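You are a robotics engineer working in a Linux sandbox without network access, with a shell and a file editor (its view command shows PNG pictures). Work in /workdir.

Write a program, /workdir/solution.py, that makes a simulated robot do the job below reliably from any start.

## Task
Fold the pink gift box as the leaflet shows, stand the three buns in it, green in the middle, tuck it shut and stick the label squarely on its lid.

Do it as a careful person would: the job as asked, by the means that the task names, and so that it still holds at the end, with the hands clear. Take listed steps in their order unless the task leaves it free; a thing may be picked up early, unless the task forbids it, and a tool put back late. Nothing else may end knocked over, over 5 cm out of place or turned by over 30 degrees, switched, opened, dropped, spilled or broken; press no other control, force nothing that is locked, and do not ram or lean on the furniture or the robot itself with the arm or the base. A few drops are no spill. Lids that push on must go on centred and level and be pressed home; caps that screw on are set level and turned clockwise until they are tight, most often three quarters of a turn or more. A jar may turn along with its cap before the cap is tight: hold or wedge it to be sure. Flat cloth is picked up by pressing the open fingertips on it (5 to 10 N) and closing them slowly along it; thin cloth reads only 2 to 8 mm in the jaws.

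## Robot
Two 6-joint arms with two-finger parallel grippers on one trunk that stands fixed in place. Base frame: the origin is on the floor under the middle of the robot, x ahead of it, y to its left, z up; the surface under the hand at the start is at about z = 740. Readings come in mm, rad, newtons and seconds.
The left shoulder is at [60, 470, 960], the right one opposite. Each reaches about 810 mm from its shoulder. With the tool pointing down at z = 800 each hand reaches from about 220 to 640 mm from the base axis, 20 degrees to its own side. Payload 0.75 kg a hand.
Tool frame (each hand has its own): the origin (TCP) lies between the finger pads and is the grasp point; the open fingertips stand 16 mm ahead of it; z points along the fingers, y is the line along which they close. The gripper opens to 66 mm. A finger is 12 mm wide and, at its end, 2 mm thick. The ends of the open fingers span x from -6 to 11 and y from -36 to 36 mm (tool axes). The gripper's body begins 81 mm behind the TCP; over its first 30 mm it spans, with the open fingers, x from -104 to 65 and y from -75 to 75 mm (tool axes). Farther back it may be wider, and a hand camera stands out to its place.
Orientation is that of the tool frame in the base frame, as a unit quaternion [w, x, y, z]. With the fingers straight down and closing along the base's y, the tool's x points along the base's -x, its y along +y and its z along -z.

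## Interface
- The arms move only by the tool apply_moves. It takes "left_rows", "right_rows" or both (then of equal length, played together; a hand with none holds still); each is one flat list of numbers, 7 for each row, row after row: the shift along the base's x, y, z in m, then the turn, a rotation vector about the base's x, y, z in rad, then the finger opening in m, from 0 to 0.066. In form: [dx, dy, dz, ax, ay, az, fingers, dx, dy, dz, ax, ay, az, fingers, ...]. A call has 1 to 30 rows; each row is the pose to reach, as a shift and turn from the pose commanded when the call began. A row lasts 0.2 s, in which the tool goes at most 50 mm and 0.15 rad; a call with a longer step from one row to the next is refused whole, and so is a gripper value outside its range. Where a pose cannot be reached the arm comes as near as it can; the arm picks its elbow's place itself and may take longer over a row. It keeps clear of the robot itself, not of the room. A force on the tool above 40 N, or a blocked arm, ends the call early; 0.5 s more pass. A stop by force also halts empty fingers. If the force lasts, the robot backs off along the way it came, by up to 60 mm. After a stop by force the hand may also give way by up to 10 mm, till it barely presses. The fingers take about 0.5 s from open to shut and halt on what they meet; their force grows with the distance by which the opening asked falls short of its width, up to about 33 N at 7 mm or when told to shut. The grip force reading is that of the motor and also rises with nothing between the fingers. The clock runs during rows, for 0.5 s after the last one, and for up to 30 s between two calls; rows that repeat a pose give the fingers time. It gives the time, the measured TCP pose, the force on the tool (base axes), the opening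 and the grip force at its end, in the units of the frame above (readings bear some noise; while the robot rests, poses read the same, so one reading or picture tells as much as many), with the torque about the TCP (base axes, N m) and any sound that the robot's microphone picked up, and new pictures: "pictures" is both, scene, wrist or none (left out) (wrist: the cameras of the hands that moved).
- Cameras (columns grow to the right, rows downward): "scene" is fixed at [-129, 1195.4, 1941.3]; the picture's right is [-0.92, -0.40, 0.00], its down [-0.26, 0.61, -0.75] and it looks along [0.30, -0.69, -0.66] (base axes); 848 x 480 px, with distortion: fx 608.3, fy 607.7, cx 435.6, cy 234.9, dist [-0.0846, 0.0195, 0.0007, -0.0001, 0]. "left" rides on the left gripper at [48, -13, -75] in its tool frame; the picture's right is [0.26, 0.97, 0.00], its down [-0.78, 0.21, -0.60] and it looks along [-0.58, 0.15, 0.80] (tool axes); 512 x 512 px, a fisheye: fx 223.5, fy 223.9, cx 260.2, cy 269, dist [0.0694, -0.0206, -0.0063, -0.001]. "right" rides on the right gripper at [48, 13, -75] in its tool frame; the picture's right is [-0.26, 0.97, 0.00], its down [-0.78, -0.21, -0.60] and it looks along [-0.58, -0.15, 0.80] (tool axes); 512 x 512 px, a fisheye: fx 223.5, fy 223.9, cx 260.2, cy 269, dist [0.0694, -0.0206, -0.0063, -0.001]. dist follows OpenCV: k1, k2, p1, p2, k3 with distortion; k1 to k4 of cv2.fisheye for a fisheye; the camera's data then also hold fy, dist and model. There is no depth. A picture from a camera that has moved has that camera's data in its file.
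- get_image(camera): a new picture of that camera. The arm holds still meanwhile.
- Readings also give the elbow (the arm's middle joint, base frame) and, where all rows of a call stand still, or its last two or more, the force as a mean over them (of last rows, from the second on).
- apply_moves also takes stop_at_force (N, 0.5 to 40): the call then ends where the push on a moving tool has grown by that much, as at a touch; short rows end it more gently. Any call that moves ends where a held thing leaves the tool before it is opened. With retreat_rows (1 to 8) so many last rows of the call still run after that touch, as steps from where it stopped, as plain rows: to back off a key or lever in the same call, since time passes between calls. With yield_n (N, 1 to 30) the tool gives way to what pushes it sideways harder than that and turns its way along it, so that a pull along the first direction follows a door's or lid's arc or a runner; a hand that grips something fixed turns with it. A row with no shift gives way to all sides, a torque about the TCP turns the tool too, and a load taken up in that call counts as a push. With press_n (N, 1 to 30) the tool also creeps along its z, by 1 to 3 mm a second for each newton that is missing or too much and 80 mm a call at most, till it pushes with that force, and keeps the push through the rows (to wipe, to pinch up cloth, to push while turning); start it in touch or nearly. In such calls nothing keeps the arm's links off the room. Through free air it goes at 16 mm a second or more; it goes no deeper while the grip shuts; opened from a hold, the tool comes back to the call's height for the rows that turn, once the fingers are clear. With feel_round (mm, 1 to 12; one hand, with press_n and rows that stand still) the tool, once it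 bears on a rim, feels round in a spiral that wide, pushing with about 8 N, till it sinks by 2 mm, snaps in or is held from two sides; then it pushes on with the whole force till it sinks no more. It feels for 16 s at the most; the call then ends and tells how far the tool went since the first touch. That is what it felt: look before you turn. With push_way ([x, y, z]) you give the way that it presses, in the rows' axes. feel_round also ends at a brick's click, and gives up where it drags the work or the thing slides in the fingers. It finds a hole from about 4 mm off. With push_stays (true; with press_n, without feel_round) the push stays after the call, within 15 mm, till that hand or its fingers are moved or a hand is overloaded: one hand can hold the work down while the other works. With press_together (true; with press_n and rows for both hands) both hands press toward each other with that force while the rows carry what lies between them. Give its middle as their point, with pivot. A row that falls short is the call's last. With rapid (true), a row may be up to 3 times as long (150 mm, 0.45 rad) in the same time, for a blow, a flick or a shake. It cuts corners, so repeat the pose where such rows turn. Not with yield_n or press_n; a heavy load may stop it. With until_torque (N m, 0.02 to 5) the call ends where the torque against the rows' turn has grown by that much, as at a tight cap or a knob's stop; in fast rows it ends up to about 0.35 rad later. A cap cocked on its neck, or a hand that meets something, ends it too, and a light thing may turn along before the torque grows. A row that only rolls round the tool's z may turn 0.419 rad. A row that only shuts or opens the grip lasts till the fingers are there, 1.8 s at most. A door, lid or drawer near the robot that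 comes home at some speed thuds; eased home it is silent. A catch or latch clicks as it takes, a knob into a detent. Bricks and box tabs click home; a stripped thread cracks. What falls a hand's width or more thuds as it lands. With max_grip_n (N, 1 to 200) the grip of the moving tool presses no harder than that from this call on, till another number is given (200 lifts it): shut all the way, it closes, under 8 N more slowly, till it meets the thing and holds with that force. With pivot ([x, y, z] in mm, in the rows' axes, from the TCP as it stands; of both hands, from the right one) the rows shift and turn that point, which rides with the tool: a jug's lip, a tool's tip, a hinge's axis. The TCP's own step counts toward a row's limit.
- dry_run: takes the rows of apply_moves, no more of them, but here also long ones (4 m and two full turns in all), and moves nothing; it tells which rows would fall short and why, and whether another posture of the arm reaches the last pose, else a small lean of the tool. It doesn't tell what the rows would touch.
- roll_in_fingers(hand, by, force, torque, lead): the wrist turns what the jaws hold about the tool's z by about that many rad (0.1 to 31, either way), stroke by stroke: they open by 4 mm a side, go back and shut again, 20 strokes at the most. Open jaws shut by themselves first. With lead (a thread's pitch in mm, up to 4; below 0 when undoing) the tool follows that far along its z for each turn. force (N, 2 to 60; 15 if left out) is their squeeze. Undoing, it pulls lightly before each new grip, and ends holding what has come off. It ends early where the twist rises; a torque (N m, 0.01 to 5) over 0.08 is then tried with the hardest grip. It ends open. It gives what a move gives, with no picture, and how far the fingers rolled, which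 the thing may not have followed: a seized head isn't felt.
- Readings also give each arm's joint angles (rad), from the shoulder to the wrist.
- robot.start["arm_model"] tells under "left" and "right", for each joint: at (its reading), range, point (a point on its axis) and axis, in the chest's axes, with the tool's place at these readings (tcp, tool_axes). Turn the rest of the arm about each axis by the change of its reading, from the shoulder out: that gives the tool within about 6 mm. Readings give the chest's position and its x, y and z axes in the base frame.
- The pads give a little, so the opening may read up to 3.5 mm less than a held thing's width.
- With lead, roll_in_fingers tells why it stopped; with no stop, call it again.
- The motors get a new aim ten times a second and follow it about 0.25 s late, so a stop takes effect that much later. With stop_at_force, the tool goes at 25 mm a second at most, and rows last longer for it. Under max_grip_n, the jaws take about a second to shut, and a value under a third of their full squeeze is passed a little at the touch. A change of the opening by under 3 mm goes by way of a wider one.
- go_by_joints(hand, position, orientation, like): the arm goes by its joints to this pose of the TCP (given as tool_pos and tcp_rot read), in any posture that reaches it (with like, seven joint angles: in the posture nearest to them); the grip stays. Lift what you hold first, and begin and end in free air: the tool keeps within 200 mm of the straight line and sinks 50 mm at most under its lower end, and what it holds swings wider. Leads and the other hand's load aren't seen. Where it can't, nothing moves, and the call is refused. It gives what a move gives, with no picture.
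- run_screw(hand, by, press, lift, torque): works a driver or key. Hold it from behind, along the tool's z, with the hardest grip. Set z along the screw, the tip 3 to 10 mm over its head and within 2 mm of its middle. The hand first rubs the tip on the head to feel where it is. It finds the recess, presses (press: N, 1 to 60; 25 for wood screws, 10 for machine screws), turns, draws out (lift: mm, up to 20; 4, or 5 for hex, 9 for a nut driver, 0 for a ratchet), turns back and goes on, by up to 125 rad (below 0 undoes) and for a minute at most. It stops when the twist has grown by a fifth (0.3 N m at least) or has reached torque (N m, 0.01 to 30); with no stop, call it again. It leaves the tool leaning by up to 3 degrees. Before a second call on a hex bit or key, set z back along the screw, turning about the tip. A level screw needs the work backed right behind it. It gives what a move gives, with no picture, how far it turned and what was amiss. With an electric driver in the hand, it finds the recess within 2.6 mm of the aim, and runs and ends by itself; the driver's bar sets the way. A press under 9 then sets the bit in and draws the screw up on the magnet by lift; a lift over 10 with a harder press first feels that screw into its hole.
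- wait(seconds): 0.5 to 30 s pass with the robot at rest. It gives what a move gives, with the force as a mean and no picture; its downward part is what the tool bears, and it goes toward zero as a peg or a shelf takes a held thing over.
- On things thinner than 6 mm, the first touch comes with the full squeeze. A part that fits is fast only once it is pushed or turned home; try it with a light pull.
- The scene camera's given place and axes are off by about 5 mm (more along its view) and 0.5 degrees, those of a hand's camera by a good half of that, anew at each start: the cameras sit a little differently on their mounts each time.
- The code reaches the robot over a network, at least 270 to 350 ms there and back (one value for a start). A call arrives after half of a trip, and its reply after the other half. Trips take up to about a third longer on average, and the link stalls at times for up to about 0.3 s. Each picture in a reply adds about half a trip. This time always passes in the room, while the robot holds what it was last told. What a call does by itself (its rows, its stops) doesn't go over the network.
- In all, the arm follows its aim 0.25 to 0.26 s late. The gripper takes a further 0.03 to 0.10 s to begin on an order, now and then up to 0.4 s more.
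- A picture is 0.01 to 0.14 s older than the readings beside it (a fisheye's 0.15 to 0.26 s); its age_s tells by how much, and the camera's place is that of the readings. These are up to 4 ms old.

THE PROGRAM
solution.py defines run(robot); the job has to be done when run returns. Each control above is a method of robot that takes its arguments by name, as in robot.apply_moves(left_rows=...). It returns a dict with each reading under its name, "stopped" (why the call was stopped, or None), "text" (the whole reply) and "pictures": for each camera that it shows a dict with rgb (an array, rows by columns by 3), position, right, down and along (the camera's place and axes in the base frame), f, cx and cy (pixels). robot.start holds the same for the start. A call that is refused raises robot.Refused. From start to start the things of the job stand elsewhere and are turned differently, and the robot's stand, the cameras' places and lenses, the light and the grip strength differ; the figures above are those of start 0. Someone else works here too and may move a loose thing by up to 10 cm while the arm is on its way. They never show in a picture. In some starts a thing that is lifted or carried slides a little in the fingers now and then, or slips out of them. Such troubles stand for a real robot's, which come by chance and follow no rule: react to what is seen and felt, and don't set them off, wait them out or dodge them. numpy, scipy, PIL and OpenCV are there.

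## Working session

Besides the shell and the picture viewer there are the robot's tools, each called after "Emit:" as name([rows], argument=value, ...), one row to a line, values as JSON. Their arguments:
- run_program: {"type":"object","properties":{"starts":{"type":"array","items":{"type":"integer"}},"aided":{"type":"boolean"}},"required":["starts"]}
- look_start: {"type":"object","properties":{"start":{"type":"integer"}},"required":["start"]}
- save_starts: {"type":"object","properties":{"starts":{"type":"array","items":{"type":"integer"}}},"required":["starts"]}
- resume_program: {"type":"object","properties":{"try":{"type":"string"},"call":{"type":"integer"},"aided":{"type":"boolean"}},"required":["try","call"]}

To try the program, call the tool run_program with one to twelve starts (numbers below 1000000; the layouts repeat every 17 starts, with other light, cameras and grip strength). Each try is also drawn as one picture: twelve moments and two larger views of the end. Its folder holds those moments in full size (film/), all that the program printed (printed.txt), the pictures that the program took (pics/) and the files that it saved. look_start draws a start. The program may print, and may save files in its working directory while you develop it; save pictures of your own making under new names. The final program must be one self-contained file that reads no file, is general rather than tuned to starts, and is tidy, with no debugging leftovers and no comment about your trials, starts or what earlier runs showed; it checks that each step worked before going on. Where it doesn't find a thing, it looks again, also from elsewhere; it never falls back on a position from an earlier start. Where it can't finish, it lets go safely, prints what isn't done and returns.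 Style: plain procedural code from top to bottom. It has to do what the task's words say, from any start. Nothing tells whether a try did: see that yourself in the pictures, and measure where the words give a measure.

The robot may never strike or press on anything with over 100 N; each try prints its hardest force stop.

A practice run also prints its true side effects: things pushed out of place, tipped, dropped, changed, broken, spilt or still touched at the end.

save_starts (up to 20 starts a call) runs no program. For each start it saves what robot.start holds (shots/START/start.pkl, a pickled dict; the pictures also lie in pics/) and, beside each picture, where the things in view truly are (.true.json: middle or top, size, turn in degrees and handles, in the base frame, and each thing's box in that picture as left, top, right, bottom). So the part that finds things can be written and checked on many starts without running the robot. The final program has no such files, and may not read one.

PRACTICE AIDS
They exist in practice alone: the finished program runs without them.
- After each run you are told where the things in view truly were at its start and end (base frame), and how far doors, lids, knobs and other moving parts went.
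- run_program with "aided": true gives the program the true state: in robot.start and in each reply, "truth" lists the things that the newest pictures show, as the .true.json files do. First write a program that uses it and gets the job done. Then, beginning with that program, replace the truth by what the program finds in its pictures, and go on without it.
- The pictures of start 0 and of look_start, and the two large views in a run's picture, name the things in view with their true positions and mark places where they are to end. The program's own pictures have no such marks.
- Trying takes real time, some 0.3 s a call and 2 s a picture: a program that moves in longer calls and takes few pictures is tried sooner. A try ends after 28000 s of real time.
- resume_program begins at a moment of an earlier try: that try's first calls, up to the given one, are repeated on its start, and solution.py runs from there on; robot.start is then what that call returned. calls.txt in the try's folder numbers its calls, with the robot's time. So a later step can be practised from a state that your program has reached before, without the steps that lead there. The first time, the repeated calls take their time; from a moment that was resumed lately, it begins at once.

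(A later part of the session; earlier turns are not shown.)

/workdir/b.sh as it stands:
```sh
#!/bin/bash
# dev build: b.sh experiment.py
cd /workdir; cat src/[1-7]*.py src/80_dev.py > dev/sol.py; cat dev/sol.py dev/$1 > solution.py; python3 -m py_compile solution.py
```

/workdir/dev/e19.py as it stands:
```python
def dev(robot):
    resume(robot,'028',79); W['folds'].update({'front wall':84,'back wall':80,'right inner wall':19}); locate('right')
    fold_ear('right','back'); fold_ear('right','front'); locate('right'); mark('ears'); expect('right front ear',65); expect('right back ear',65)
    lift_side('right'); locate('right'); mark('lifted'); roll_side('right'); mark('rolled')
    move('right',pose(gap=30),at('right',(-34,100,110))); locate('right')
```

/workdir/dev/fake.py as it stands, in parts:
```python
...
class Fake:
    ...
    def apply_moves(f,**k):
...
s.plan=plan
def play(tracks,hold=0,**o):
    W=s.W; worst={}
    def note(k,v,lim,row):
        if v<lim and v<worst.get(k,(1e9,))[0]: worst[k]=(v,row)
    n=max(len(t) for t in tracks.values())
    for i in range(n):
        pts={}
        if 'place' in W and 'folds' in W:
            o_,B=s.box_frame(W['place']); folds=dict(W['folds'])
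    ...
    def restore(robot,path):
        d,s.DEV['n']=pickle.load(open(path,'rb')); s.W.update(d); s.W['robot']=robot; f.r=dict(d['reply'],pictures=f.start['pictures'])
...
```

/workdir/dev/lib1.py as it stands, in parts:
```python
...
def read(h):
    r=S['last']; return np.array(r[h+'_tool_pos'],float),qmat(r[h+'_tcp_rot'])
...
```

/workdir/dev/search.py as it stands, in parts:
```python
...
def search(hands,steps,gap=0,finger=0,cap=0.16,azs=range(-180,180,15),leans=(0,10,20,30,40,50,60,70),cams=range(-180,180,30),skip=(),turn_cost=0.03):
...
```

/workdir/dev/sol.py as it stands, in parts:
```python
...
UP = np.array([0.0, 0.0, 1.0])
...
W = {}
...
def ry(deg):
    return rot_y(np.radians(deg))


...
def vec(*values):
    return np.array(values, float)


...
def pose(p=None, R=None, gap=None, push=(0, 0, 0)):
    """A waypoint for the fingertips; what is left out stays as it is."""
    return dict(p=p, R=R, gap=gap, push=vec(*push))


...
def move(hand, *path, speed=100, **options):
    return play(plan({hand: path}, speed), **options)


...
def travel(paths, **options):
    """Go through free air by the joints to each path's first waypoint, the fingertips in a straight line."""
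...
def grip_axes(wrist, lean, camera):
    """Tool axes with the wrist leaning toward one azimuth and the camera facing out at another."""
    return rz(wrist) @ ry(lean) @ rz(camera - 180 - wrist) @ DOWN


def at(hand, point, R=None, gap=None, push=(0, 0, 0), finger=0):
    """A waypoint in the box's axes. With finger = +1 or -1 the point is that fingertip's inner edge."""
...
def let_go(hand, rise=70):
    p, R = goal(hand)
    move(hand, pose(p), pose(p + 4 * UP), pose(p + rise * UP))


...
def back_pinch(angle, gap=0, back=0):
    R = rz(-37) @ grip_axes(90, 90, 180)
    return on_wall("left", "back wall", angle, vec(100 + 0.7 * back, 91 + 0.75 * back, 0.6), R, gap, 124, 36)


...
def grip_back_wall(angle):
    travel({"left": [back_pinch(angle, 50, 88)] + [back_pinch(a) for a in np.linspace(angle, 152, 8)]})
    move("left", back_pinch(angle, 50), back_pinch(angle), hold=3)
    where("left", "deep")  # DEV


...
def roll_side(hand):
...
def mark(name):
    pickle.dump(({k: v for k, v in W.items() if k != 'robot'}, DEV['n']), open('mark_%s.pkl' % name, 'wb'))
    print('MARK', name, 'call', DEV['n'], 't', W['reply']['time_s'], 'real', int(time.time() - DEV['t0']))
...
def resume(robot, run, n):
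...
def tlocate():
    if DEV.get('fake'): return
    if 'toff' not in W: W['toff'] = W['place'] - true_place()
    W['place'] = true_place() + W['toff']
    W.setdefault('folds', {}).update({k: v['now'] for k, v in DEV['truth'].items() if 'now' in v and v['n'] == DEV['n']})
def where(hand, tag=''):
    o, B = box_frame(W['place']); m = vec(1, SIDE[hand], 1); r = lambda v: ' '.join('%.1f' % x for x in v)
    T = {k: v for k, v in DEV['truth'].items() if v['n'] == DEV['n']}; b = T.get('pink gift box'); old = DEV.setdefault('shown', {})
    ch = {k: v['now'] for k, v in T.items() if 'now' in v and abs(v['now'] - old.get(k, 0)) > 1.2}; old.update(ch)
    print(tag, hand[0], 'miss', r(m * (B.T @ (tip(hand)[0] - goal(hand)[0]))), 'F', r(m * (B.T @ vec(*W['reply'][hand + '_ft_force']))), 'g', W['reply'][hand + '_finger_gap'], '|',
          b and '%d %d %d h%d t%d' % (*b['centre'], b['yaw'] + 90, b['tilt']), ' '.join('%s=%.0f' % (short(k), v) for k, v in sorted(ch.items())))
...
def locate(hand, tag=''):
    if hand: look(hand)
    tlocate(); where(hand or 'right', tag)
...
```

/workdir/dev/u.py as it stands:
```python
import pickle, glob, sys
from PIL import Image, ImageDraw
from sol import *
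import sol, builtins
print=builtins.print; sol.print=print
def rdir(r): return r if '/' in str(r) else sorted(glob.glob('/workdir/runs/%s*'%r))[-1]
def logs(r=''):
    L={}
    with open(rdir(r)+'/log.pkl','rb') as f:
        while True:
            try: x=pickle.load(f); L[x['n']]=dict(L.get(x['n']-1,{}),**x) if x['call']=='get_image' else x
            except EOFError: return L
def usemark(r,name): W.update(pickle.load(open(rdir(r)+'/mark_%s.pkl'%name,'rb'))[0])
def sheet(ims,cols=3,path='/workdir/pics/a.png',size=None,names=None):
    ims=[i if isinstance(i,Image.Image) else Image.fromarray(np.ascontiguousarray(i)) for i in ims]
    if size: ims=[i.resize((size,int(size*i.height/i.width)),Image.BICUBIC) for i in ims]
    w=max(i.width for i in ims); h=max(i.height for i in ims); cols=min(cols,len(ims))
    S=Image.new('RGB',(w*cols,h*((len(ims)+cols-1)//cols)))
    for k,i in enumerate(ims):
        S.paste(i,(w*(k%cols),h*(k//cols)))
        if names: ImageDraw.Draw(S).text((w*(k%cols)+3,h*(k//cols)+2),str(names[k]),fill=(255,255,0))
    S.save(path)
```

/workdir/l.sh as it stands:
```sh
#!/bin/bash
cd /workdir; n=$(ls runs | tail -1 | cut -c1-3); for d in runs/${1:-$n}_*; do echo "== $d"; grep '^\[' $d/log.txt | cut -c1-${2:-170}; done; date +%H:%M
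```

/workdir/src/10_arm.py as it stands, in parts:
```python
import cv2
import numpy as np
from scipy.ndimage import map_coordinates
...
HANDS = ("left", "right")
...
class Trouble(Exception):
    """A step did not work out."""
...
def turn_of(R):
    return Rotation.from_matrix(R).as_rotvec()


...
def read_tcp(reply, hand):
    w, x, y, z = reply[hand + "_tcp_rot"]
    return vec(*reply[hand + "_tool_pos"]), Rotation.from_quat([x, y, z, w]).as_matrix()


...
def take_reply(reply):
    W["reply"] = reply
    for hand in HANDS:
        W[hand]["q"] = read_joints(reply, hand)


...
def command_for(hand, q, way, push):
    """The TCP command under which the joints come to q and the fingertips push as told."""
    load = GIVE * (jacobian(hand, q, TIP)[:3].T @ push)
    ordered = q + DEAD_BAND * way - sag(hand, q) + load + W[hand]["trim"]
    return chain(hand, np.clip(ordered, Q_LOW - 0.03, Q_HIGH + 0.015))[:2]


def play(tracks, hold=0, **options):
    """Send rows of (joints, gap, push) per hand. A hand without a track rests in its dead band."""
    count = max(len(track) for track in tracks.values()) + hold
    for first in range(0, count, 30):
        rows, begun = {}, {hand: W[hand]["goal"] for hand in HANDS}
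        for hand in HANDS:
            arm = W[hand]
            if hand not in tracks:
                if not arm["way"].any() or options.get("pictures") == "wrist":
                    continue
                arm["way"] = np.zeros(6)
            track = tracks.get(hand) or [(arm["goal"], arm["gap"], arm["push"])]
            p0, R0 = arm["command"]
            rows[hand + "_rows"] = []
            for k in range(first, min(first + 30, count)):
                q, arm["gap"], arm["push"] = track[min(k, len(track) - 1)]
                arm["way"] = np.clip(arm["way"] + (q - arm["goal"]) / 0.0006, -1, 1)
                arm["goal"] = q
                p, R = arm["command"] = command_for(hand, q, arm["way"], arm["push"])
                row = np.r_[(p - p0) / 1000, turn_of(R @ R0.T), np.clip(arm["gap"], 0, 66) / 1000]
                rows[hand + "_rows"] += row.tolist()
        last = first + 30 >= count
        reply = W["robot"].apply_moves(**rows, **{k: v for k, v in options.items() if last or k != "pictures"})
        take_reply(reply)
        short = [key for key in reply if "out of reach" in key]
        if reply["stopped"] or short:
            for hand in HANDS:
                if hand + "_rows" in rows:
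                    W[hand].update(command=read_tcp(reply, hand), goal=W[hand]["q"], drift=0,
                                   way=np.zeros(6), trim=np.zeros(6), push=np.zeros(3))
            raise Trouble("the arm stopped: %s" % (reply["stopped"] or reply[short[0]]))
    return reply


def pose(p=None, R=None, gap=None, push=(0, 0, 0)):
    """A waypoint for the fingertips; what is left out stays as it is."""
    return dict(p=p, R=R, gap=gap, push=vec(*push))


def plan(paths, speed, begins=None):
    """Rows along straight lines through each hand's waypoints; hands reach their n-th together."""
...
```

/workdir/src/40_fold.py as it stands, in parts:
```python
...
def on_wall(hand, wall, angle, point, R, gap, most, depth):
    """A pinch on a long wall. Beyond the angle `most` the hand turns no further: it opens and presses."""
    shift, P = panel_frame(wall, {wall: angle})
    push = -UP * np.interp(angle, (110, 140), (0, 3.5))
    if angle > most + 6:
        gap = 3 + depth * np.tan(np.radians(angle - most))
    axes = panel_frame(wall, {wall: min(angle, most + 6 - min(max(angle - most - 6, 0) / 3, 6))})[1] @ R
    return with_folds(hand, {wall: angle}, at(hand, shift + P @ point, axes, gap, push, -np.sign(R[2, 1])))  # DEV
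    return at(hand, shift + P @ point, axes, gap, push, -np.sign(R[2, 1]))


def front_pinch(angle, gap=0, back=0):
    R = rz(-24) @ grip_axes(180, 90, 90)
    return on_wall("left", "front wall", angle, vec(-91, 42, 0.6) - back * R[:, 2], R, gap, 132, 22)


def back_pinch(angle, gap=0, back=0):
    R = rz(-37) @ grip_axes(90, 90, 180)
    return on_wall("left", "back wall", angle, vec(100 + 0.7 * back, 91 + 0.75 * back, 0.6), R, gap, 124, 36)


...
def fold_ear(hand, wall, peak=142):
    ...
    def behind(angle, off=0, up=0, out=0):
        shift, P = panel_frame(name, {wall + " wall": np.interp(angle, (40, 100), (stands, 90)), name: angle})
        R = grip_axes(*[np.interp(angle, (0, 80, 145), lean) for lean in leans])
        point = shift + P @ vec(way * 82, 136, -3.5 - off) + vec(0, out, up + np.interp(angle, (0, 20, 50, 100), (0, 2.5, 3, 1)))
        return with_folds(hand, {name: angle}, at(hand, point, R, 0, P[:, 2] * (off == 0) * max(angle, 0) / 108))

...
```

```bash
cd /workdir && python3 - <<'E'
import re
s=open('/workdir/src/40_fold.py').read()
s=s.replace('vec(way * 82, 136, -3.5 - off) + vec(0, out, up + np.interp(angle, (0, 20, 50, 100), (0, 2.5, 3, 1)))','vec(way * np.interp(angle, (60, 110), (62, 78)), 139, -4 - off) + vec(0, out, up)')
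s=s.replace('np.interp(angle, (40, 100), (stands, 90))','np.interp(angle, (40, 100), (stands, stands + 3))')
s=re.sub(r'    leans = .*\n','    leans = ((58, 80, 104), (50, 54, 62), (90, 100, 115)) if way > 0 else ((112, 100, 88), (46, 48, 54), (90, 95, 113))\n',s)
open('/workdir/src/40_fold.py','w').write(s)
E
./b.sh e19.py; python3 dev/fake.py 2 | grep -E "ear|ok"
```

```text
  82 fold_ear:15<dev:2 17 rows: r RIW -1 (11 eye)
  84 fold_ear:18<dev:2 10 rows: r RIW 1 (4 eye)
  85 travel:29<fold_ear:14 17 rows: r plate 10 (16 rail)
  86 fold_ear:15<dev:2 17 rows: r plate 4 (4 rail); r RFE -3 (5 f-)
fake ok 100 calls 63 s [367.   45.4   0. ]
```

```bash
cd /workdir && sed -i 's/(60, 110), (62, 78)/(55, 100), (62, 80)/; s/((112, 100, 88), (46, 48, 54)/((109, 98, 88), (46, 50, 54)/' src/40_fold.py; ./b.sh e19.py; python3 dev/fake.py 2 | grep -E "ear|ok"
```

```text
  82 fold_ear:15<dev:2 17 rows: r RIW 1 (11 eye)
  86 fold_ear:15<dev:2 17 rows: r plate 8 (4 rail); r RFE -3 (5 f-)
fake ok 100 calls 63 s [367.   45.4   0. ]
```

Emit:
resume_program(try="028_start2", call=79, aided=true)

```text
start 2: the program ran to its end; ended at 301 s after 21 calls; force stops 0; side effects: gift box is still touched; picture: runs/031_start2/film.png
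truly, at the start (base frame, mm): pink gift box middle [359.0, -28.0, 741.0], turned -58.0 degrees; purple cased bun middle [282.0, 341.0, 759.0], turned -115.0 degrees; green cased bun middle [399.0, 339.0, 759.0], turned -72.0 degrees; purple cased bun middle [620.0, 261.0, 759.0], turned -20.0 degrees; order label middle [520.0, -346.0, 815.0], turned -87.0 degrees; pink gift box left back ear middle [361.0, 118.0, 741.0], turned to 0.0 degrees (shut 90.0, open 0.0); pink gift box left lid wing middle [434.0, 153.0, 741.0], turned to 0.0 degrees (shut 90.0, open 0.0); pink gift box left inner wall middle [254.0, 138.0, 741.0], turned to -0.0 degrees (shut 90.0, open 0.0); pink gift box left wall top middle [271.0, 112.0, 741.0], turned to -0.0 degrees (shut 90.0, open 0.0); pink gift box left outer wall middle [288.0, 84.0, 741.0], turned to -0.0 degrees (shut 90.0, open 0.0); pink gift box front wall middle [291.0, -70.0, 741.0], turned to 0.0 degrees (shut 90.0, open 0.0); pink gift box left front ear middle [227.0, 34.0, 741.0], turned to -0.0 degrees (shut 90.0, open 0.0); pink gift box right front ear middle [357.0, -174.0, 741.0], turned to -0.0 degrees (shut 90.0, open 0.0); pink gift box back wall middle [427.0, 15.0, 741.0], turned to -0.0 degrees (shut 90.0, open 0.0); pink gift box right outer wall middle [429.0, -140.0, 741.0], turned to -0.0 degrees (shut 90.0, open 0.0); pink gift box lid middle [494.0, 57.0, 741.0], turned to -0.0 degrees (shut 90.0, open 0.0)
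truly, at the end (base frame, mm): pink gift box middle [368.0, 46.0, 741.0], turned -90.0 degrees; purple cased bun middle [282.0, 341.0, 759.0], turned -115.0 degrees; green cased bun middle [399.0, 339.0, 759.0], turned -72.0 degrees; purple cased bun middle [620.0, 261.0, 759.0], turned -20.0 degrees; order label middle [520.0, -346.0, 815.0], turned -87.0 degrees; pink gift box right inner wall middle [369.0, -73.0, 812.0], turned to 56.8 degrees (shut 90.0, open 0.0); pink gift box front wall middle [309.0, 46.0, 769.0], turned to 76.1 degrees (shut 90.0, open 0.0); pink gift box left outer wall middle [367.0, 179.0, 742.0], turned to 0.4 degrees (shut 90.0, open 0.0); pink gift box left front ear middle [308.0, 168.0, 768.0], turned to -1.2 degrees (shut 90.0, open 0.0); pink gift box back wall middle [431.0, 47.0, 768.0], turned to 66.9 degrees (shut 90.0, open 0.0); pink gift box right front ear middle [332.0, -57.0, 774.0], turned to 82.4 degrees (shut 90.0, open 0.0); pink gift box right wall top middle [369.0, -93.0, 790.0], turned to 29.9 degrees (shut 90.0, open 0.0); pink gift box left back ear middle [428.0, 169.0, 767.0], turned to 3.5 degrees (shut 90.0, open 0.0); pink gift box left wall top middle [367.0, 211.0, 742.0], turned to 1.0 degrees (shut 90.0, open 0.0); pink gift box right outer wall middle [369.0, -75.0, 764.0], turned to 51.6 degrees (shut 90.0, open 0.0); pink gift box right back ear middle [411.0, -58.0, 775.0], turned to 77.9 degrees (shut 90.0, open 0.0)
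truly, parts that move: pink gift box left back ear turns from 90 (shut) to 0 (open) degrees: 0 at the start, 0 to 3.5 on the way, 3.5 at the end; pink gift box left lid wing turns from 90 (shut) to 0 (open) degrees: 0 at the start, -1.2 to 0 on the way, -1.2 at the end; pink gift box left inner wall turns from 90 (shut) to 0 (open) degrees: -0 at the start, -0 to -0 on the way, -0 at the end; pink gift box left wall top turns from 90 (shut) to 0 (open) degrees: -0 at the start, -0 to 1.1 on the way, 1 at the end; pink gift box left outer wall turns from 90 (shut) to 0 (open) degrees: -0 at the start, -0 to 0.5 on the way, 0.4 at the end; pink gift box front wall turns from 90 (shut) to 0 (open) degrees: 0 at the start, 0 to 83 on the way, 76.1 at the end; pink gift box left front ear turns from 90 (shut) to 0 (open) degrees: -0 at the start, -1.2 to -0 on the way, -1.2 at the end; pink gift box right front ear turns from 90 (shut) to 0 (open) degrees: -0 at the start, -1.2 to 140.3 on the way, 82.4 at the end
```

```bash
cd /workdir && ./l.sh | cut -c1-190
```

```text
== runs/031_start2
[80]  r miss -0.1 -0.5 1.1 F 2.7 -3.5 -1.9 g 66.0 | 369 46 741 h0 t0 BW=80 FW=83 LBE=3 RIW=19
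[82] ear r miss 2.2 1.3 0.6 F 0.9 0.2 2.0 g 0.0 | 368 46 741 h0 t0 BW=67 RBE=134 RLW=1
[86] ear r miss -4.2 -1.6 -0.5 F -1.4 4.0 2.6 g 0.0 | 368 46 741 h0 t0 FW=76 RBE=78 RFE=139
[89]  r miss -0.9 -0.7 0.8 F 2.2 -3.3 -3.2 g 0.0 | 368 46 741 h0 t0 RFE=82
[89] MARK ears call 89 t 270.0 real 80
[92] lifted r miss 0.8 -0.5 2.7 F -2.8 5.4 3.8 g 43.7 | 368 46 741 h1 t0 RBE=100 RFE=107 RIW=49 ROW=94 RWT=30
[94]  r miss 0.1 0.5 -2.1 F -0.4 0.4 -3.3 g 43.5 | 368 46 741 h1 t0 RFE=82 RIW=25 ROW=51 RWT=14
[94] MARK lifted call 94 t 288.2 real 121
[96] 140 r miss 2.6 -1.4 4.8 F -2.3 5.5 4.1 g 31.5 | 368 46 741 h1 t0 RBE=92 RFE=92 RIW=75 ROW=89 RWT=62
[97] 168 r miss 2.2 -3.5 10.8 F -4.1 2.9 16.4 g 20.5 | 368 46 741 h1 t0 RIW=101 ROW=90 RWT=55
[98] pinched r miss 2.1 -4.2 9.8 F 1.7 -1.7 4.4 g 17.0 | 368 46 741 h1 t0 RBE=89 RFE=89 RIW=110 ROW=89 RWT=52
[98] MARK rolled call 98 t 298.1 real 142
[100]  r miss 0.6 1.1 -0.4 F -0.0 0.6 -2.3 g 29.9 | 368 46 741 h0 t0 RBE=78 RFE=82 RIW=57 ROW=52 RWT=30
[100] real 149
04:13
```

```bash
cd /workdir && cat dev/search.py; cat > dev/e19.py <<'E'
def dev(robot):
    restore(robot,'/workdir/runs/031_start2/mark_lifted.pkl')
    N=lambda x,z,f=0:at('right',(x,70,z),ry(-20)@grip_axes(90,15,90),0,(f,0,0))
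    travel({'right':[N(-80,130)]}); move('right',N(-78,48),N(-55,48),N(-54,48,1),N(-54,48,1),N(-54,48,1),speed=60); where('right','nudge')
    move('right',N(-78,48),N(-80,130)); locate('right')
    let_go('left',90); move('left',at('left',(0,190,130)),at('left',(110,200,150))); locate('left')
    grip_back_wall(W['folds']['back wall'])
    move('left',back_pinch(80),back_pinch(91),dict(back_pinch(91),push=-6*UP)); W['folds']['back wall']=90; locate('right'); mark('held')
    roll_side('right'); mark('rolled')
    move('right',pose(gap=30),at('right',(-34,100,110))); locate('right')
E
./b.sh e19.py; python3 dev/fake.py 2
```

```text
"""Search hand orientations (left-hand figures, mirrored for the right) along a list of (tip point, folds)."""
from u import *
import geom
PP={k:geom.panel_points(v[3],8)[::2] for k,v in PANELS.items()}
for h in HANDS: W[h]=dict(cal=np.zeros(18))
def box_points(folds,skip=()):
    out=[]
    for k in PP:
        t,R=panel_frame(k,folds); P=t+PP[k]@R.T
        if k not in skip: out.append(P[P[:,2]>4])
    return np.concatenate(out+[np.array([[0,0,-999.]])])
V={k:v for k,v in geom.RAW.items()}
def score(hands,point,R,gap,finger,pts,others=()):
    best=[]; qs=[]
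    for hand in hands:
        P=at(hand,point,R,gap,finger=finger); q=joints_for(hand,P['p'],P['R'])
        if q is None: return -9,'reach',None
        qs.append(q)
        best+=[(abs(q[4])-0.2,'q4'),(q[2]-0.45,'q2'),(min((q-Q_LOW).min(),(Q_HIGH-q).min()),'lim')]
        c=np.concatenate([P['p']+(v+geom.off(k,gap))@P['R'].T for k,v in V.items()]); far=norm(c-P['p'])>45
        best+=[((c[far,2].min()-743)/100,'table'),(np.maximum(c[:,0]-190,c[:,2]-840).min()/100,'plate'),(np.maximum((630+(c[:,2]-740)*0.45-c[:,0])*.9,np.abs(c[:,1]-60)-215).min()/100,'leaf')]
        if hand=='right':
            c=np.concatenate(list(geom.cloud(P['p'],P['R'],gap).values())); best+=[(np.maximum(c[:,1]+258,c[:,2]-816).min()/100,'feeder')]
    p=vec(*point)-finger*gap/2*R[:,1]; loc=(pts-p)@R; dist=norm(pts-point); loc=loc[dist>12]; dist=np.minimum(dist[dist>12],100)
    for k,(e,_,_) in geom.PARTS.items(): best.append(((((loc-geom.off(k,gap))@e[:,:3].T+e[:,3]).max(1)/dist).min(),k))
    return (*min(best),qs[0])
def search(hands,steps,gap=0,finger=0,cap=0.16,azs=range(-180,180,15),leans=(0,10,20,30,40,50,60,70),cams=range(-180,180,30),skip=(),turn_cost=0.03):
    G=[(a,l,c) for l in leans for a in (azs if l else (90,)) for c in cams]; Rs=[grip_axes(*g) for g in G]; S=[]
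    for point,folds in steps:
        pts=box_points(folds,skip); S.append([score(hands,vec(*point),R,gap,finger,pts) for R in Rs])
    A=np.array([[x[0] for x in s] for s in S]); fixed=A.min(0)
    print(' fixed:',[(G[i],round(fixed[i],2)) for i in np.argsort(-fixed)[:4]])
    ids=[np.argsort(-a)[:max(60,int((a>cap).sum()))] for a in A]; ids=[i[a[i]>-9] for i,a in zip(ids,A)]
    Q=[np.array([S[k][i][2] for i in ids[k]]) for k in range(len(S))]; cost=np.maximum(cap-A[0][ids[0]],0); back=[]
    for k in range(1,len(S)):
        T=cost[:,None]+turn_cost*((Q[k-1][:,None]-Q[k][None])**2).sum(2)*4; back.append(T.argmin(0)); cost=T.min(0)+np.maximum(cap-A[k][ids[k]],0)
    j=cost.argmin(); path=[j]
    for b in back[::-1]: path.append(b[path[-1]])
    for k,j in enumerate(path[::-1]): i=ids[k][j]; print('  ',np.round(steps[k][0]),G[i],'%.2f'%A[k][i],S[k][i][1],'(best %.2f)'%A[k].max(),np.round(S[k][i][2][3:],1))
def on(name,folds,point):
    t,R=panel_frame(name,folds); return t+R@vec(*point),folds
  96 dev:3 12 rows: r plate 3 (6 rail); r FW -3 (7 f-)
  97 dev:4 7 rows: r plate 3 (1 rail); r FW -4 (0 f-)
plan:269 < plan:24 < move:277 < dev:1004 < run:949 Trouble('the left hand cannot reach [364. 236. 870.]')
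fake ok 99 calls 12 s [366.   46.4   0.7]
```

```bash
cd /workdir && sed -i "s/ry(-20)@grip_axes(90,15,90)/ry(-6)@grip_axes(90,15,90)/; s/N(-55,48)/N(-60,48)/; s/N(-54,48,1)/N(-58,48,1)/g; s/move('left',at('left',(0,190,130)),at('left',(110,200,150)))/travel({'left':[at('left',(-20,220,130),grip_axes(90,20,110))]})/" dev/e19.py; ./b.sh e19.py; python3 dev/fake.py 2
```

```text
  96 dev:3 12 rows: r FW -4 (8 f+)
  103 grip_back_wall:2<dev:6 7 rows: l LLW -2 (3 f+); l LBE -1 (4 f+); l L -1 (4 f+)
  106 travel:29<roll_side:10 15 rows: r RIW 1 (6 f-)
  107 roll_side:11<dev:8 21 rows: r RFE -0 (19 f-)
  108 roll_side:13<dev:8 3 rows: r RFE -2 (2 f-)
  109 roll_side:15<dev:8 1 rows: r RFE -7 (0 f-)
  110 dev:9 6 rows: r ROW 2 (0 f-); r RIW -2 (0 f-)
fake ok 111 calls 40 s [366.   46.4   0.7]
```

Emit:
resume_program(try="031_start2", call=94, aided=true)

```text
start 2: the program ran to its end; ended at 328 s after 14 calls; force stops 0; side effects: gift box left dust is still touched; gift box left back ear is still touched; gift box right roll is still touched; gift box right inner is still touched; picture: runs/032_start2/film.png
truly, at the start (base frame, mm): pink gift box middle [359.0, -28.0, 741.0], turned -58.0 degrees; purple cased bun middle [282.0, 341.0, 759.0], turned -115.0 degrees; green cased bun middle [399.0, 339.0, 759.0], turned -72.0 degrees; purple cased bun middle [620.0, 261.0, 759.0], turned -20.0 degrees; order label middle [520.0, -346.0, 815.0], turned -87.0 degrees; pink gift box left back ear middle [361.0, 118.0, 741.0], turned to 0.0 degrees (shut 90.0, open 0.0); pink gift box left lid wing middle [434.0, 153.0, 741.0], turned to 0.0 degrees (shut 90.0, open 0.0); pink gift box left inner wall middle [254.0, 138.0, 741.0],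 turned to -0.0 degrees (shut 90.0, open 0.0); pink gift box left wall top middle [271.0, 112.0, 741.0], turned to -0.0 degrees (shut 90.0, open 0.0); pink gift box left outer wall middle [288.0, 84.0, 741.0], turned to -0.0 degrees (shut 90.0, open 0.0); pink gift box front wall middle [291.0, -70.0, 741.0], turned to 0.0 degrees (shut 90.0, open 0.0); pink gift box left front ear middle [227.0, 34.0, 741.0], turned to -0.0 degrees (shut 90.0, open 0.0); pink gift box right front ear middle [357.0, -174.0, 741.0], turned to -0.0 degrees (shut 90.0, open 0.0); pink gift box back wall middle [427.0, 15.0, 741.0], turned to -0.0 degrees (shut 90.0, open 0.0); pink gift box right outer wall middle [429.0, -140.0, 741.0], turned to -0.0 degrees (shut 90.0, open 0.0); pink gift box lid middle [494.0, 57.0, 741.0], turned to -0.0 degrees (shut 90.0, open 0.0)
truly, at the end (base frame, mm): pink gift box middle [372.0, 17.0, 741.0], turned -83.0 degrees; purple cased bun middle [282.0, 341.0, 759.0], turned -115.0 degrees; green cased bun middle [399.0, 339.0, 759.0], turned -72.0 degrees; purple cased bun middle [620.0, 261.0, 759.0], turned -20.0 degrees; order label middle [520.0, -346.0, 815.0], turned -87.0 degrees; pink gift box right inner wall middle [382.0, -62.0, 830.0], turned to -21.1 degrees (shut 90.0, open 0.0); pink gift box right wall top middle [383.0, -74.0, 801.0], turned to 30.8 degrees (shut 90.0, open 0.0); pink gift box left back ear middle [417.0, 146.0, 767.0], turned to -7.2 degrees (shut 90.0, open 0.0); pink gift box left lid wing middle [433.0, 139.0, 847.0], turned to 6.0 degrees (shut 90.0, open 0.0); pink gift box right outer wall middle [384.0, -81.0, 770.0], turned to 99.8 degrees (shut 90.0, open 0.0); pink gift box right front ear middle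 [339.0, -73.0, 773.0], turned to 131.1 degrees (shut 90.0, open 0.0); pink gift box right back ear middle [426.0, -60.0, 772.0], turned to 139.7 degrees (shut 90.0, open 0.0); pink gift box left outer wall middle [355.0, 148.0, 742.0], turned to 0.8 degrees (shut 90.0, open 0.0); pink gift box right lid wing middle [464.0, -85.0, 846.0], turned to 1.2 degrees (shut 90.0, open 0.0); pink gift box left wall top middle [351.0, 180.0, 742.0], turned to 1.0 degrees (shut 90.0, open 0.0); pink gift box front wall middle [312.0, 9.0, 769.0], turned to 72.2 degrees (shut 90.0, open 0.0)
truly, parts that move: pink gift box left back ear turns from 90 (shut) to 0 (open) degrees: 0 at the start, -7.9 to 3.5 on the way, -7.2 at the end; pink gift box left lid wing turns from 90 (shut) to 0 (open) degrees: 0 at the start, -1.2 to 6 on the way, 6 at the end; pink gift box left inner wall turns from 90 (shut) to 0 (open) degrees: -0 at the start, -0 to -0 on the way, -0 at the end; pink gift box left wall top turns from 90 (shut) to 0 (open) degrees: -0 at the start, -0 to 1.1 on the way, 1 at the end; pink gift box left outer wall turns from 90 (shut) to 0 (open) degrees: -0 at the start, -0 to 1.1 on the way, 0.8 at the end; pink gift box front wall turns from 90 (shut) to 0 (open) degrees: 0 at the start, 0 to 90.1 on the way, 72.2 at the end; pink gift box left front ear turns from 90 (shut) to 0 (open) degrees: -0 at the start, -1.2 to -0 on the way, -1.2 at the end; pink gift box right front ear turns from 90 (shut) to 0 (open) degrees: -0 at the start, -1.2 to 140.3 on the way, 131.1 at the end
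play:239 < move:277 < roll_side:907 < dev:1007 < run:949 Trouble('the arm stopped: stopped in row 3 (right hand): the held thing left the tool; the commanded pose is now the measured one')
```

```bash
cd /workdir && ./l.sh | cut -c1-190
```

```text
== runs/032_start2
[96] nudge r miss 0.7 0.1 1.4 F -3.7 3.9 1.0 g 0.0 | 368 46 741 h1 t0 BW=67 FW=90 LBE=4 RBE=78 RFE=86 RIW=25 ROW=49 RWT=14
[98]  r miss -0.6 -0.0 -0.5 F 0.1 0.1 -2.5 g 0.0 | 368 46 741 h1 t0 FW=84 RFE=82
[101]  l miss 0.4 -1.3 0.4 F 3.9 -2.6 -0.7 g 0.0 | 369 46 741 h0 t0 
[103] deep l miss -2.6 -3.4 3.0 F -5.4 1.0 4.3 g 2.1 | 363 18 749 h3 t8 LBE=-4 LLW=2
[105]  r miss 0.6 -0.7 1.8 F -0.3 0.4 -0.2 g 0.0 | 368 16 743 h5 t1 BW=78 LBE=-7 LLW=4
[105] MARK held call 105 t 316.9 real 172
[107] 140 r miss 7.7 -13.2 30.7 F -7.2 6.9 26.2 g 33.1 | 371 16 741 h7 t0 BW=77 FW=78 LBE=-8 RBE=130 RFE=136 RIW=4 ROW=97 RWT=24
[108] apply_moves {'stopped': 'stopped in row 3 (right hand): the held thing left the tool; the commanded pose is now the measured one', 'stopped in row 3 (right hand)': 
[108] play:239 < move:277 < roll_side:907 < dev:1007 < run:949 Trouble('the arm stopped: stopped in row 3 (right hand): the held thing left the tool; the commanded pose i
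[108] real 195
04:18
```

```bash
cd /workdir && sed -i 's/gap, push, -np.sign(R\[2, 1\]))/gap, push, -np.sign(R[2, 1]) * (angle > most))/' src/40_fold.py && python3 - <<'E'
s=open('/workdir/dev/e19.py').read().split('\n')
open('/workdir/dev/e19.py','w').write('\n'.join([s[0],"    resume(robot,'032',101); tlocate()"]+s[6:]))
s=open('/workdir/src/40_fold.py').read().replace('42, 0.6)','42, 1.2)').replace('back, 0.6)','back, 1.2)'); open('/workdir/src/40_fold.py','w').write(s)
E
./b.sh e19.py; python3 dev/fake.py 2 | tail -1
```

```text
fake ok 111 calls 24 s [366.   46.4   0.7]
```

Emit:
resume_program(try="032_start2", call=101, aided=true)

```text
start 2: the program ran to its end; ended at 329 s after 7 calls; force stops 0; side effects: gift box back is still touched; gift box left back ear is still touched; gift box right side is still touched; gift box right inner is still touched; picture: runs/033_start2/film.png
truly, at the start (base frame, mm): pink gift box middle [359.0, -28.0, 741.0], turned -58.0 degrees; purple cased bun middle [282.0, 341.0, 759.0], turned -115.0 degrees; green cased bun middle [399.0, 339.0, 759.0], turned -72.0 degrees; purple cased bun middle [620.0, 261.0, 759.0], turned -20.0 degrees; order label middle [520.0, -346.0, 815.0], turned -87.0 degrees; pink gift box left back ear middle [361.0, 118.0, 741.0], turned to 0.0 degrees (shut 90.0, open 0.0); pink gift box left lid wing middle [434.0, 153.0, 741.0], turned to 0.0 degrees (shut 90.0, open 0.0); pink gift box left inner wall middle [254.0, 138.0, 741.0], turned to -0.0 degrees (shut 90.0, open 0.0); pink gift box left wall top middle [271.0, 112.0, 741.0], turned to -0.0 degrees (shut 90.0, open 0.0); pink gift box left outer wall middle [288.0, 84.0, 741.0], turned to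 -0.0 degrees (shut 90.0, open 0.0); pink gift box front wall middle [291.0, -70.0, 741.0], turned to 0.0 degrees (shut 90.0, open 0.0); pink gift box left front ear middle [227.0, 34.0, 741.0], turned to -0.0 degrees (shut 90.0, open 0.0); pink gift box right front ear middle [357.0, -174.0, 741.0], turned to -0.0 degrees (shut 90.0, open 0.0); pink gift box back wall middle [427.0, 15.0, 741.0], turned to -0.0 degrees (shut 90.0, open 0.0); pink gift box right outer wall middle [429.0, -140.0, 741.0], turned to -0.0 degrees (shut 90.0, open 0.0); pink gift box lid middle [494.0, 57.0, 741.0], turned to -0.0 degrees (shut 90.0, open 0.0)
truly, at the end (base frame, mm): pink gift box middle [368.0, 48.0, 742.0], turned -90.0 degrees; purple cased bun middle [282.0, 341.0, 759.0], turned -115.0 degrees; green cased bun middle [399.0, 339.0, 759.0], turned -72.0 degrees; purple cased bun middle [620.0, 261.0, 759.0], turned -20.0 degrees; order label middle [520.0, -346.0, 815.0], turned -87.0 degrees; pink gift box right wall top middle [368.0, -52.0, 801.0], turned to 81.9 degrees (shut 90.0, open 0.0); pink gift box right inner wall middle [368.0, -40.0, 774.0], turned to 80.0 degrees (shut 90.0, open 0.0); pink gift box right outer wall middle [368.0, -56.0, 771.0], turned to 89.4 degrees (shut 90.0, open 0.0); pink gift box right front ear middle [335.0, -52.0, 772.0], turned to 89.3 degrees (shut 90.0, open 0.0); pink gift box left back ear middle [418.0, 170.0, 769.0], turned to 3.6 degrees (shut 90.0, open 0.0); pink gift box left lid wing middle [420.0, 161.0, 850.0], turned to -1.1 degrees (shut 90.0, open 0.0); pink gift box left outer wall middle [368.0, 181.0, 742.0], turned to 0.4 degrees (shut 90.0, open 0.0); pink gift box right lid wing middle [419.0,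 -65.0, 851.0], turned to 1.2 degrees (shut 90.0, open 0.0); pink gift box left wall top middle [368.0, 213.0, 742.0], turned to 1.0 degrees (shut 90.0, open 0.0); pink gift box back wall middle [419.0, 48.0, 771.0], turned to 90.0 degrees (shut 90.0, open 0.0); pink gift box front wall middle [313.0, 48.0, 770.0], turned to 82.6 degrees (shut 90.0, open 0.0)
truly, parts that move: pink gift box left back ear turns from 90 (shut) to 0 (open) degrees: 0 at the start, 0 to 4.1 on the way, 3.6 at the end; pink gift box left lid wing turns from 90 (shut) to 0 (open) degrees: 0 at the start, -1.1 to 0 on the way, -1.1 at the end; pink gift box left inner wall turns from 90 (shut) to 0 (open) degrees: -0 at the start, -0 to -0 on the way, -0 at the end; pink gift box left wall top turns from 90 (shut) to 0 (open) degrees: -0 at the start, -0 to 1.1 on the way, 1 at the end; pink gift box left outer wall turns from 90 (shut) to 0 (open) degrees: -0 at the start, -0 to 0.5 on the way, 0.4 at the end; pink gift box front wall turns from 90 (shut) to 0 (open) degrees: 0 at the start, 0 to 90.1 on the way, 82.6 at the end; pink gift box left front ear turns from 90 (shut) to 0 (open) degrees: -0 at the start, -1.2 to -0 on the way, -1.2 at the end; pink gift box right front ear turns from 90 (shut) to 0 (open) degrees: -0 at the start, -0 to 89.3 on the way, 89.3 at the end
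play:239 < move:277 < roll_side:907 < dev:1003 < run:949 Trouble('the arm stopped: stopped in row 3 (right hand): the held thing left the tool; the commanded pose is now the measured one')
```

```bash
cd /workdir && ./l.sh | cut -c1-190
```

```text
== runs/033_start2
[103] deep l miss -0.7 -0.1 -0.7 F -2.2 1.2 0.5 g 2.3 | 369 46 741 h0 t0 BW=68 FW=84 LBE=4 RFE=82 RIW=25
[105]  r miss 0.3 -0.7 1.9 F 0.0 -0.1 0.2 g 0.0 | 367 48 741 h0 t0 BW=90
[105] MARK held call 105 t 317.4 real 50
[107] 140 r miss 2.1 -0.3 2.9 F -0.9 4.7 2.9 g 33.8 | 367 48 741 h0 t0 FW=82 RBE=89 RFE=89 RIW=54 ROW=88 RWT=82
[108] apply_moves {'stopped': 'stopped in row 3 (right hand): the held thing left the tool; the commanded pose is now the measured one', 'stopped in row 3 (right hand)': 
[108] play:239 < move:277 < roll_side:907 < dev:1003 < run:949 Trouble('the arm stopped: stopped in row 3 (right hand): the held thing left the tool; the commanded pose i
[108] real 76
04:21
```

```bash
cd /workdir && python3 - <<'E'
s=open('/workdir/src/10_arm.py').read()
old=s[s.index('def play('):s.index('def pose(')]
s=s.replace(old,'''def play(tracks, hold=0, **options):
    """Send rows of (joints, gap, push) per hand. A hand without a track rests in its dead band."""
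    count, first = max(len(track) for track in tracks.values()) + hold, 0
    while first < count:
        rows, end = {}, min(first + 30, count)
        for hand in HANDS:
            arm = W[hand]
            if hand not in tracks:
                if not arm["way"].any() or options.get("pictures") == "wrist":
                    continue
                arm["way"] = np.zeros(6)
            track = tracks.get(hand) or [(arm["goal"], arm["gap"], arm["push"])]
            p0, R0 = arm["command"]
            rows[hand + "_rows"] = []
            for k in range(first, end):
                q, arm["gap"], arm["push"] = track[min(k, len(track) - 1)]
                arm["way"] = np.clip(arm["way"] + (q - arm["goal"]) / 0.0006, -1, 1)
                arm["goal"] = q
                p, R = arm["command"] = command_for(hand, q, arm["way"], arm["push"])
                row = np.r_[(p - p0) / 1000, turn_of(R @ R0.T), np.clip(arm["gap"], 0, 66) / 1000]
                rows[hand + "_rows"] += row.tolist()
        reply = W["robot"].apply_moves(**rows, **{k: v for k, v in options.items() if end == count or k != "pictures"})
        take_reply(reply)
        why = reply["stopped"] or " ".join(reply[key] for key in reply if "out of reach" in key)
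        for hand in HANDS:
            if why and hand + "_rows" in rows:
                W[hand].update(command=read_tcp(reply, hand), drift=0, trim=np.zeros(6))
        # Card that springs off a finger also ends a call; the rest of the rows is then sent again.
        loose = re.search(r"row (\\d+).*held thing left", why)
        if why and not loose:
            for hand in HANDS:
                if hand + "_rows" in rows:
                    W[hand].update(goal=W[hand]["q"], way=np.zeros(6), push=np.zeros(3))
            raise Trouble("the arm stopped: " + why)
        first = first + int(loose.group(1)) if loose else end
        count += bool(loose) and first >= count
    return reply


''').replace('import cv2\n','import re\n\nimport cv2\n')
open('/workdir/src/10_arm.py','w').write(s)
E
cat > dev/e19.py <<'E'
def dev(robot):
    restore(robot,'/workdir/runs/033_start2/mark_held.pkl')
    roll_side('right'); mark('rolled')
    move('right',pose(gap=30),at('right',(-34,100,110))); locate('right')
    move('left',back_pinch(88),back_pinch(88,40),back_pinch(88,40,88)); locate('left'); locate('right'); mark('locked')
E
./b.sh e19.py; python3 dev/fake.py 2 | tail -1
```

```text
fake ok 114 calls 16 s [365.   48.4   0. ]
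```

Emit:
resume_program(try="033_start2", call=105, aided=true)

```text
start 2: the program ran to its end; ended at 339 s after 10 calls; force stops 0; side effects: none; picture: runs/034_start2/film.png
truly, at the start (base frame, mm): pink gift box middle [359.0, -28.0, 741.0], turned -58.0 degrees; purple cased bun middle [282.0, 341.0, 759.0], turned -115.0 degrees; green cased bun middle [399.0, 339.0, 759.0], turned -72.0 degrees; purple cased bun middle [620.0, 261.0, 759.0], turned -20.0 degrees; order label middle [520.0, -346.0, 815.0], turned -87.0 degrees; pink gift box left back ear middle [361.0, 118.0, 741.0], turned to 0.0 degrees (shut 90.0, open 0.0); pink gift box left lid wing middle [434.0, 153.0, 741.0], turned to 0.0 degrees (shut 90.0, open 0.0); pink gift box left inner wall middle [254.0, 138.0, 741.0], turned to -0.0 degrees (shut 90.0, open 0.0); pink gift box left wall top middle [271.0, 112.0, 741.0], turned to -0.0 degrees (shut 90.0, open 0.0); pink gift box left outer wall middle [288.0, 84.0, 741.0], turned to -0.0 degrees (shut 90.0, open 0.0); pink gift box front wall middle [291.0, -70.0, 741.0], turned to 0.0 degrees (shut 90.0, open 0.0); pink gift box left front ear middle [227.0, 34.0, 741.0], turned to -0.0 degrees (shut 90.0, open 0.0); pink gift box right front ear middle [357.0, -174.0, 741.0], turned to -0.0 degrees (shut 90.0, open 0.0); pink gift box back wall middle [427.0, 15.0, 741.0], turned to -0.0 degrees (shut 90.0, open 0.0); pink gift box right outer wall middle [429.0, -140.0, 741.0], turned to -0.0 degrees (shut 90.0, open 0.0); pink gift box lid middle [494.0, 57.0, 741.0], turned to -0.0 degrees (shut 90.0, open 0.0)
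truly, at the end (base frame, mm): pink gift box middle [368.0, 46.0, 741.0], turned -90.0 degrees; purple cased bun middle [282.0, 341.0, 759.0], turned -115.0 degrees; green cased bun middle [399.0, 339.0, 759.0], turned -72.0 degrees; purple cased bun middle [620.0, 261.0, 759.0], turned -20.0 degrees; order label middle [520.0, -346.0, 815.0], turned -87.0 degrees; pink gift box left lid wing middle [439.0, 159.0, 848.0], turned to -1.1 degrees (shut 90.0, open 0.0); pink gift box right inner wall middle [368.0, -69.0, 806.0], turned to 55.9 degrees (shut 90.0, open 0.0); pink gift box right wall top middle [368.0, -94.0, 790.0], turned to 46.1 degrees (shut 90.0, open 0.0); pink gift box right front ear middle [335.0, -57.0, 772.0], turned to 82.4 degrees (shut 90.0, open 0.0); pink gift box right lid wing middle [438.0, -67.0, 848.0], turned to 1.2 degrees (shut 90.0, open 0.0); pink gift box left back ear middle [423.0, 168.0, 769.0], turned to 4.4 degrees (shut 90.0, open 0.0); pink gift box right outer wall middle [368.0, -76.0, 764.0], turned to 50.4 degrees (shut 90.0, open 0.0); pink gift box right back ear middle [403.0, -59.0, 772.0], turned to 78.3 degrees (shut 90.0, open 0.0); pink gift box left wall top middle [368.0, 211.0, 742.0], turned to 1.0 degrees (shut 90.0, open 0.0); pink gift box front wall middle [313.0, 46.0, 770.0], turned to 82.9 degrees (shut 90.0, open 0.0); pink gift box lid middle [438.0, 46.0, 848.0], turned to -0.4 degrees (shut 90.0, open 0.0)
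truly, parts that move: pink gift box left back ear turns from 90 (shut) to 0 (open) degrees: 0 at the start, 0 to 4.8 on the way, 4.4 at the end; pink gift box left lid wing turns from 90 (shut) to 0 (open) degrees: 0 at the start, -1.1 to 0 on the way, -1.1 at the end; pink gift box left inner wall turns from 90 (shut) to 0 (open) degrees: -0 at the start, -0 to -0 on the way, -0 at the end; pink gift box left wall top turns from 90 (shut) to 0 (open) degrees: -0 at the start, -0 to 1 on the way, 1 at the end; pink gift box left outer wall turns from 90 (shut) to 0 (open) degrees: -0 at the start, -0 to 1 on the way, 1 at the end; pink gift box front wall turns from 90 (shut) to 0 (open) degrees: 0 at the start, 0 to 83.6 on the way, 82.9 at the end; pink gift box left front ear turns from 90 (shut) to 0 (open) degrees: -0 at the start, -1.2 to -0 on the way, -1.1 at the end; pink gift box right front ear turns from 90 (shut) to 0 (open) degrees: -0 at the start, -0 to 89.5 on the way, 82.4 at the end
```

```bash
cd /workdir && ./l.sh | cut -c1-190
```

```text
== runs/034_start2
[107] 140 r miss 2.5 -0.3 3.3 F -1.4 4.2 3.2 g 33.4 | 367 48 741 h0 t0 BW=90 FW=82 LBE=4 RBE=89 RFE=89 RIW=55 ROW=88 RWT=80
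[108] apply_moves {'stopped': 'stopped in row 3 (right hand): the held thing left the tool; the commanded pose is now the measured one', 'stopped in row 3 (right hand)': 
[109] 168 r miss 5.0 -2.6 8.8 F 0.3 -2.4 3.2 g 18.4 | 369 49 741 h0 t0 RIW=77 ROW=90 RWT=85
[110] pinched r miss 4.9 -1.7 11.4 F 1.4 -0.6 -1.6 g 8.5 | 369 50 742 h0 t0 RIW=111 RWT=69
[110] MARK rolled call 110 t 332.2 real 53
[112]  r miss 3.4 -4.3 11.6 F 0.3 -0.4 -3.4 g 29.7 | 367 48 743 h0 t1 RFE=82 RIW=56 RWT=46
[114]  l miss 3.1 -1.0 9.6 F 3.3 -1.5 -2.8 g 40.2 | 368 46 741 h0 t0 BW=80 RBE=78 ROW=50
[115]  r miss 3.1 -6.1 12.7 F 0.7 -3.7 -0.7 g 29.7 | 368 46 741 h0 t0 
[115] MARK locked call 115 t 337.8 real 68
[115] real 68
04:23
```

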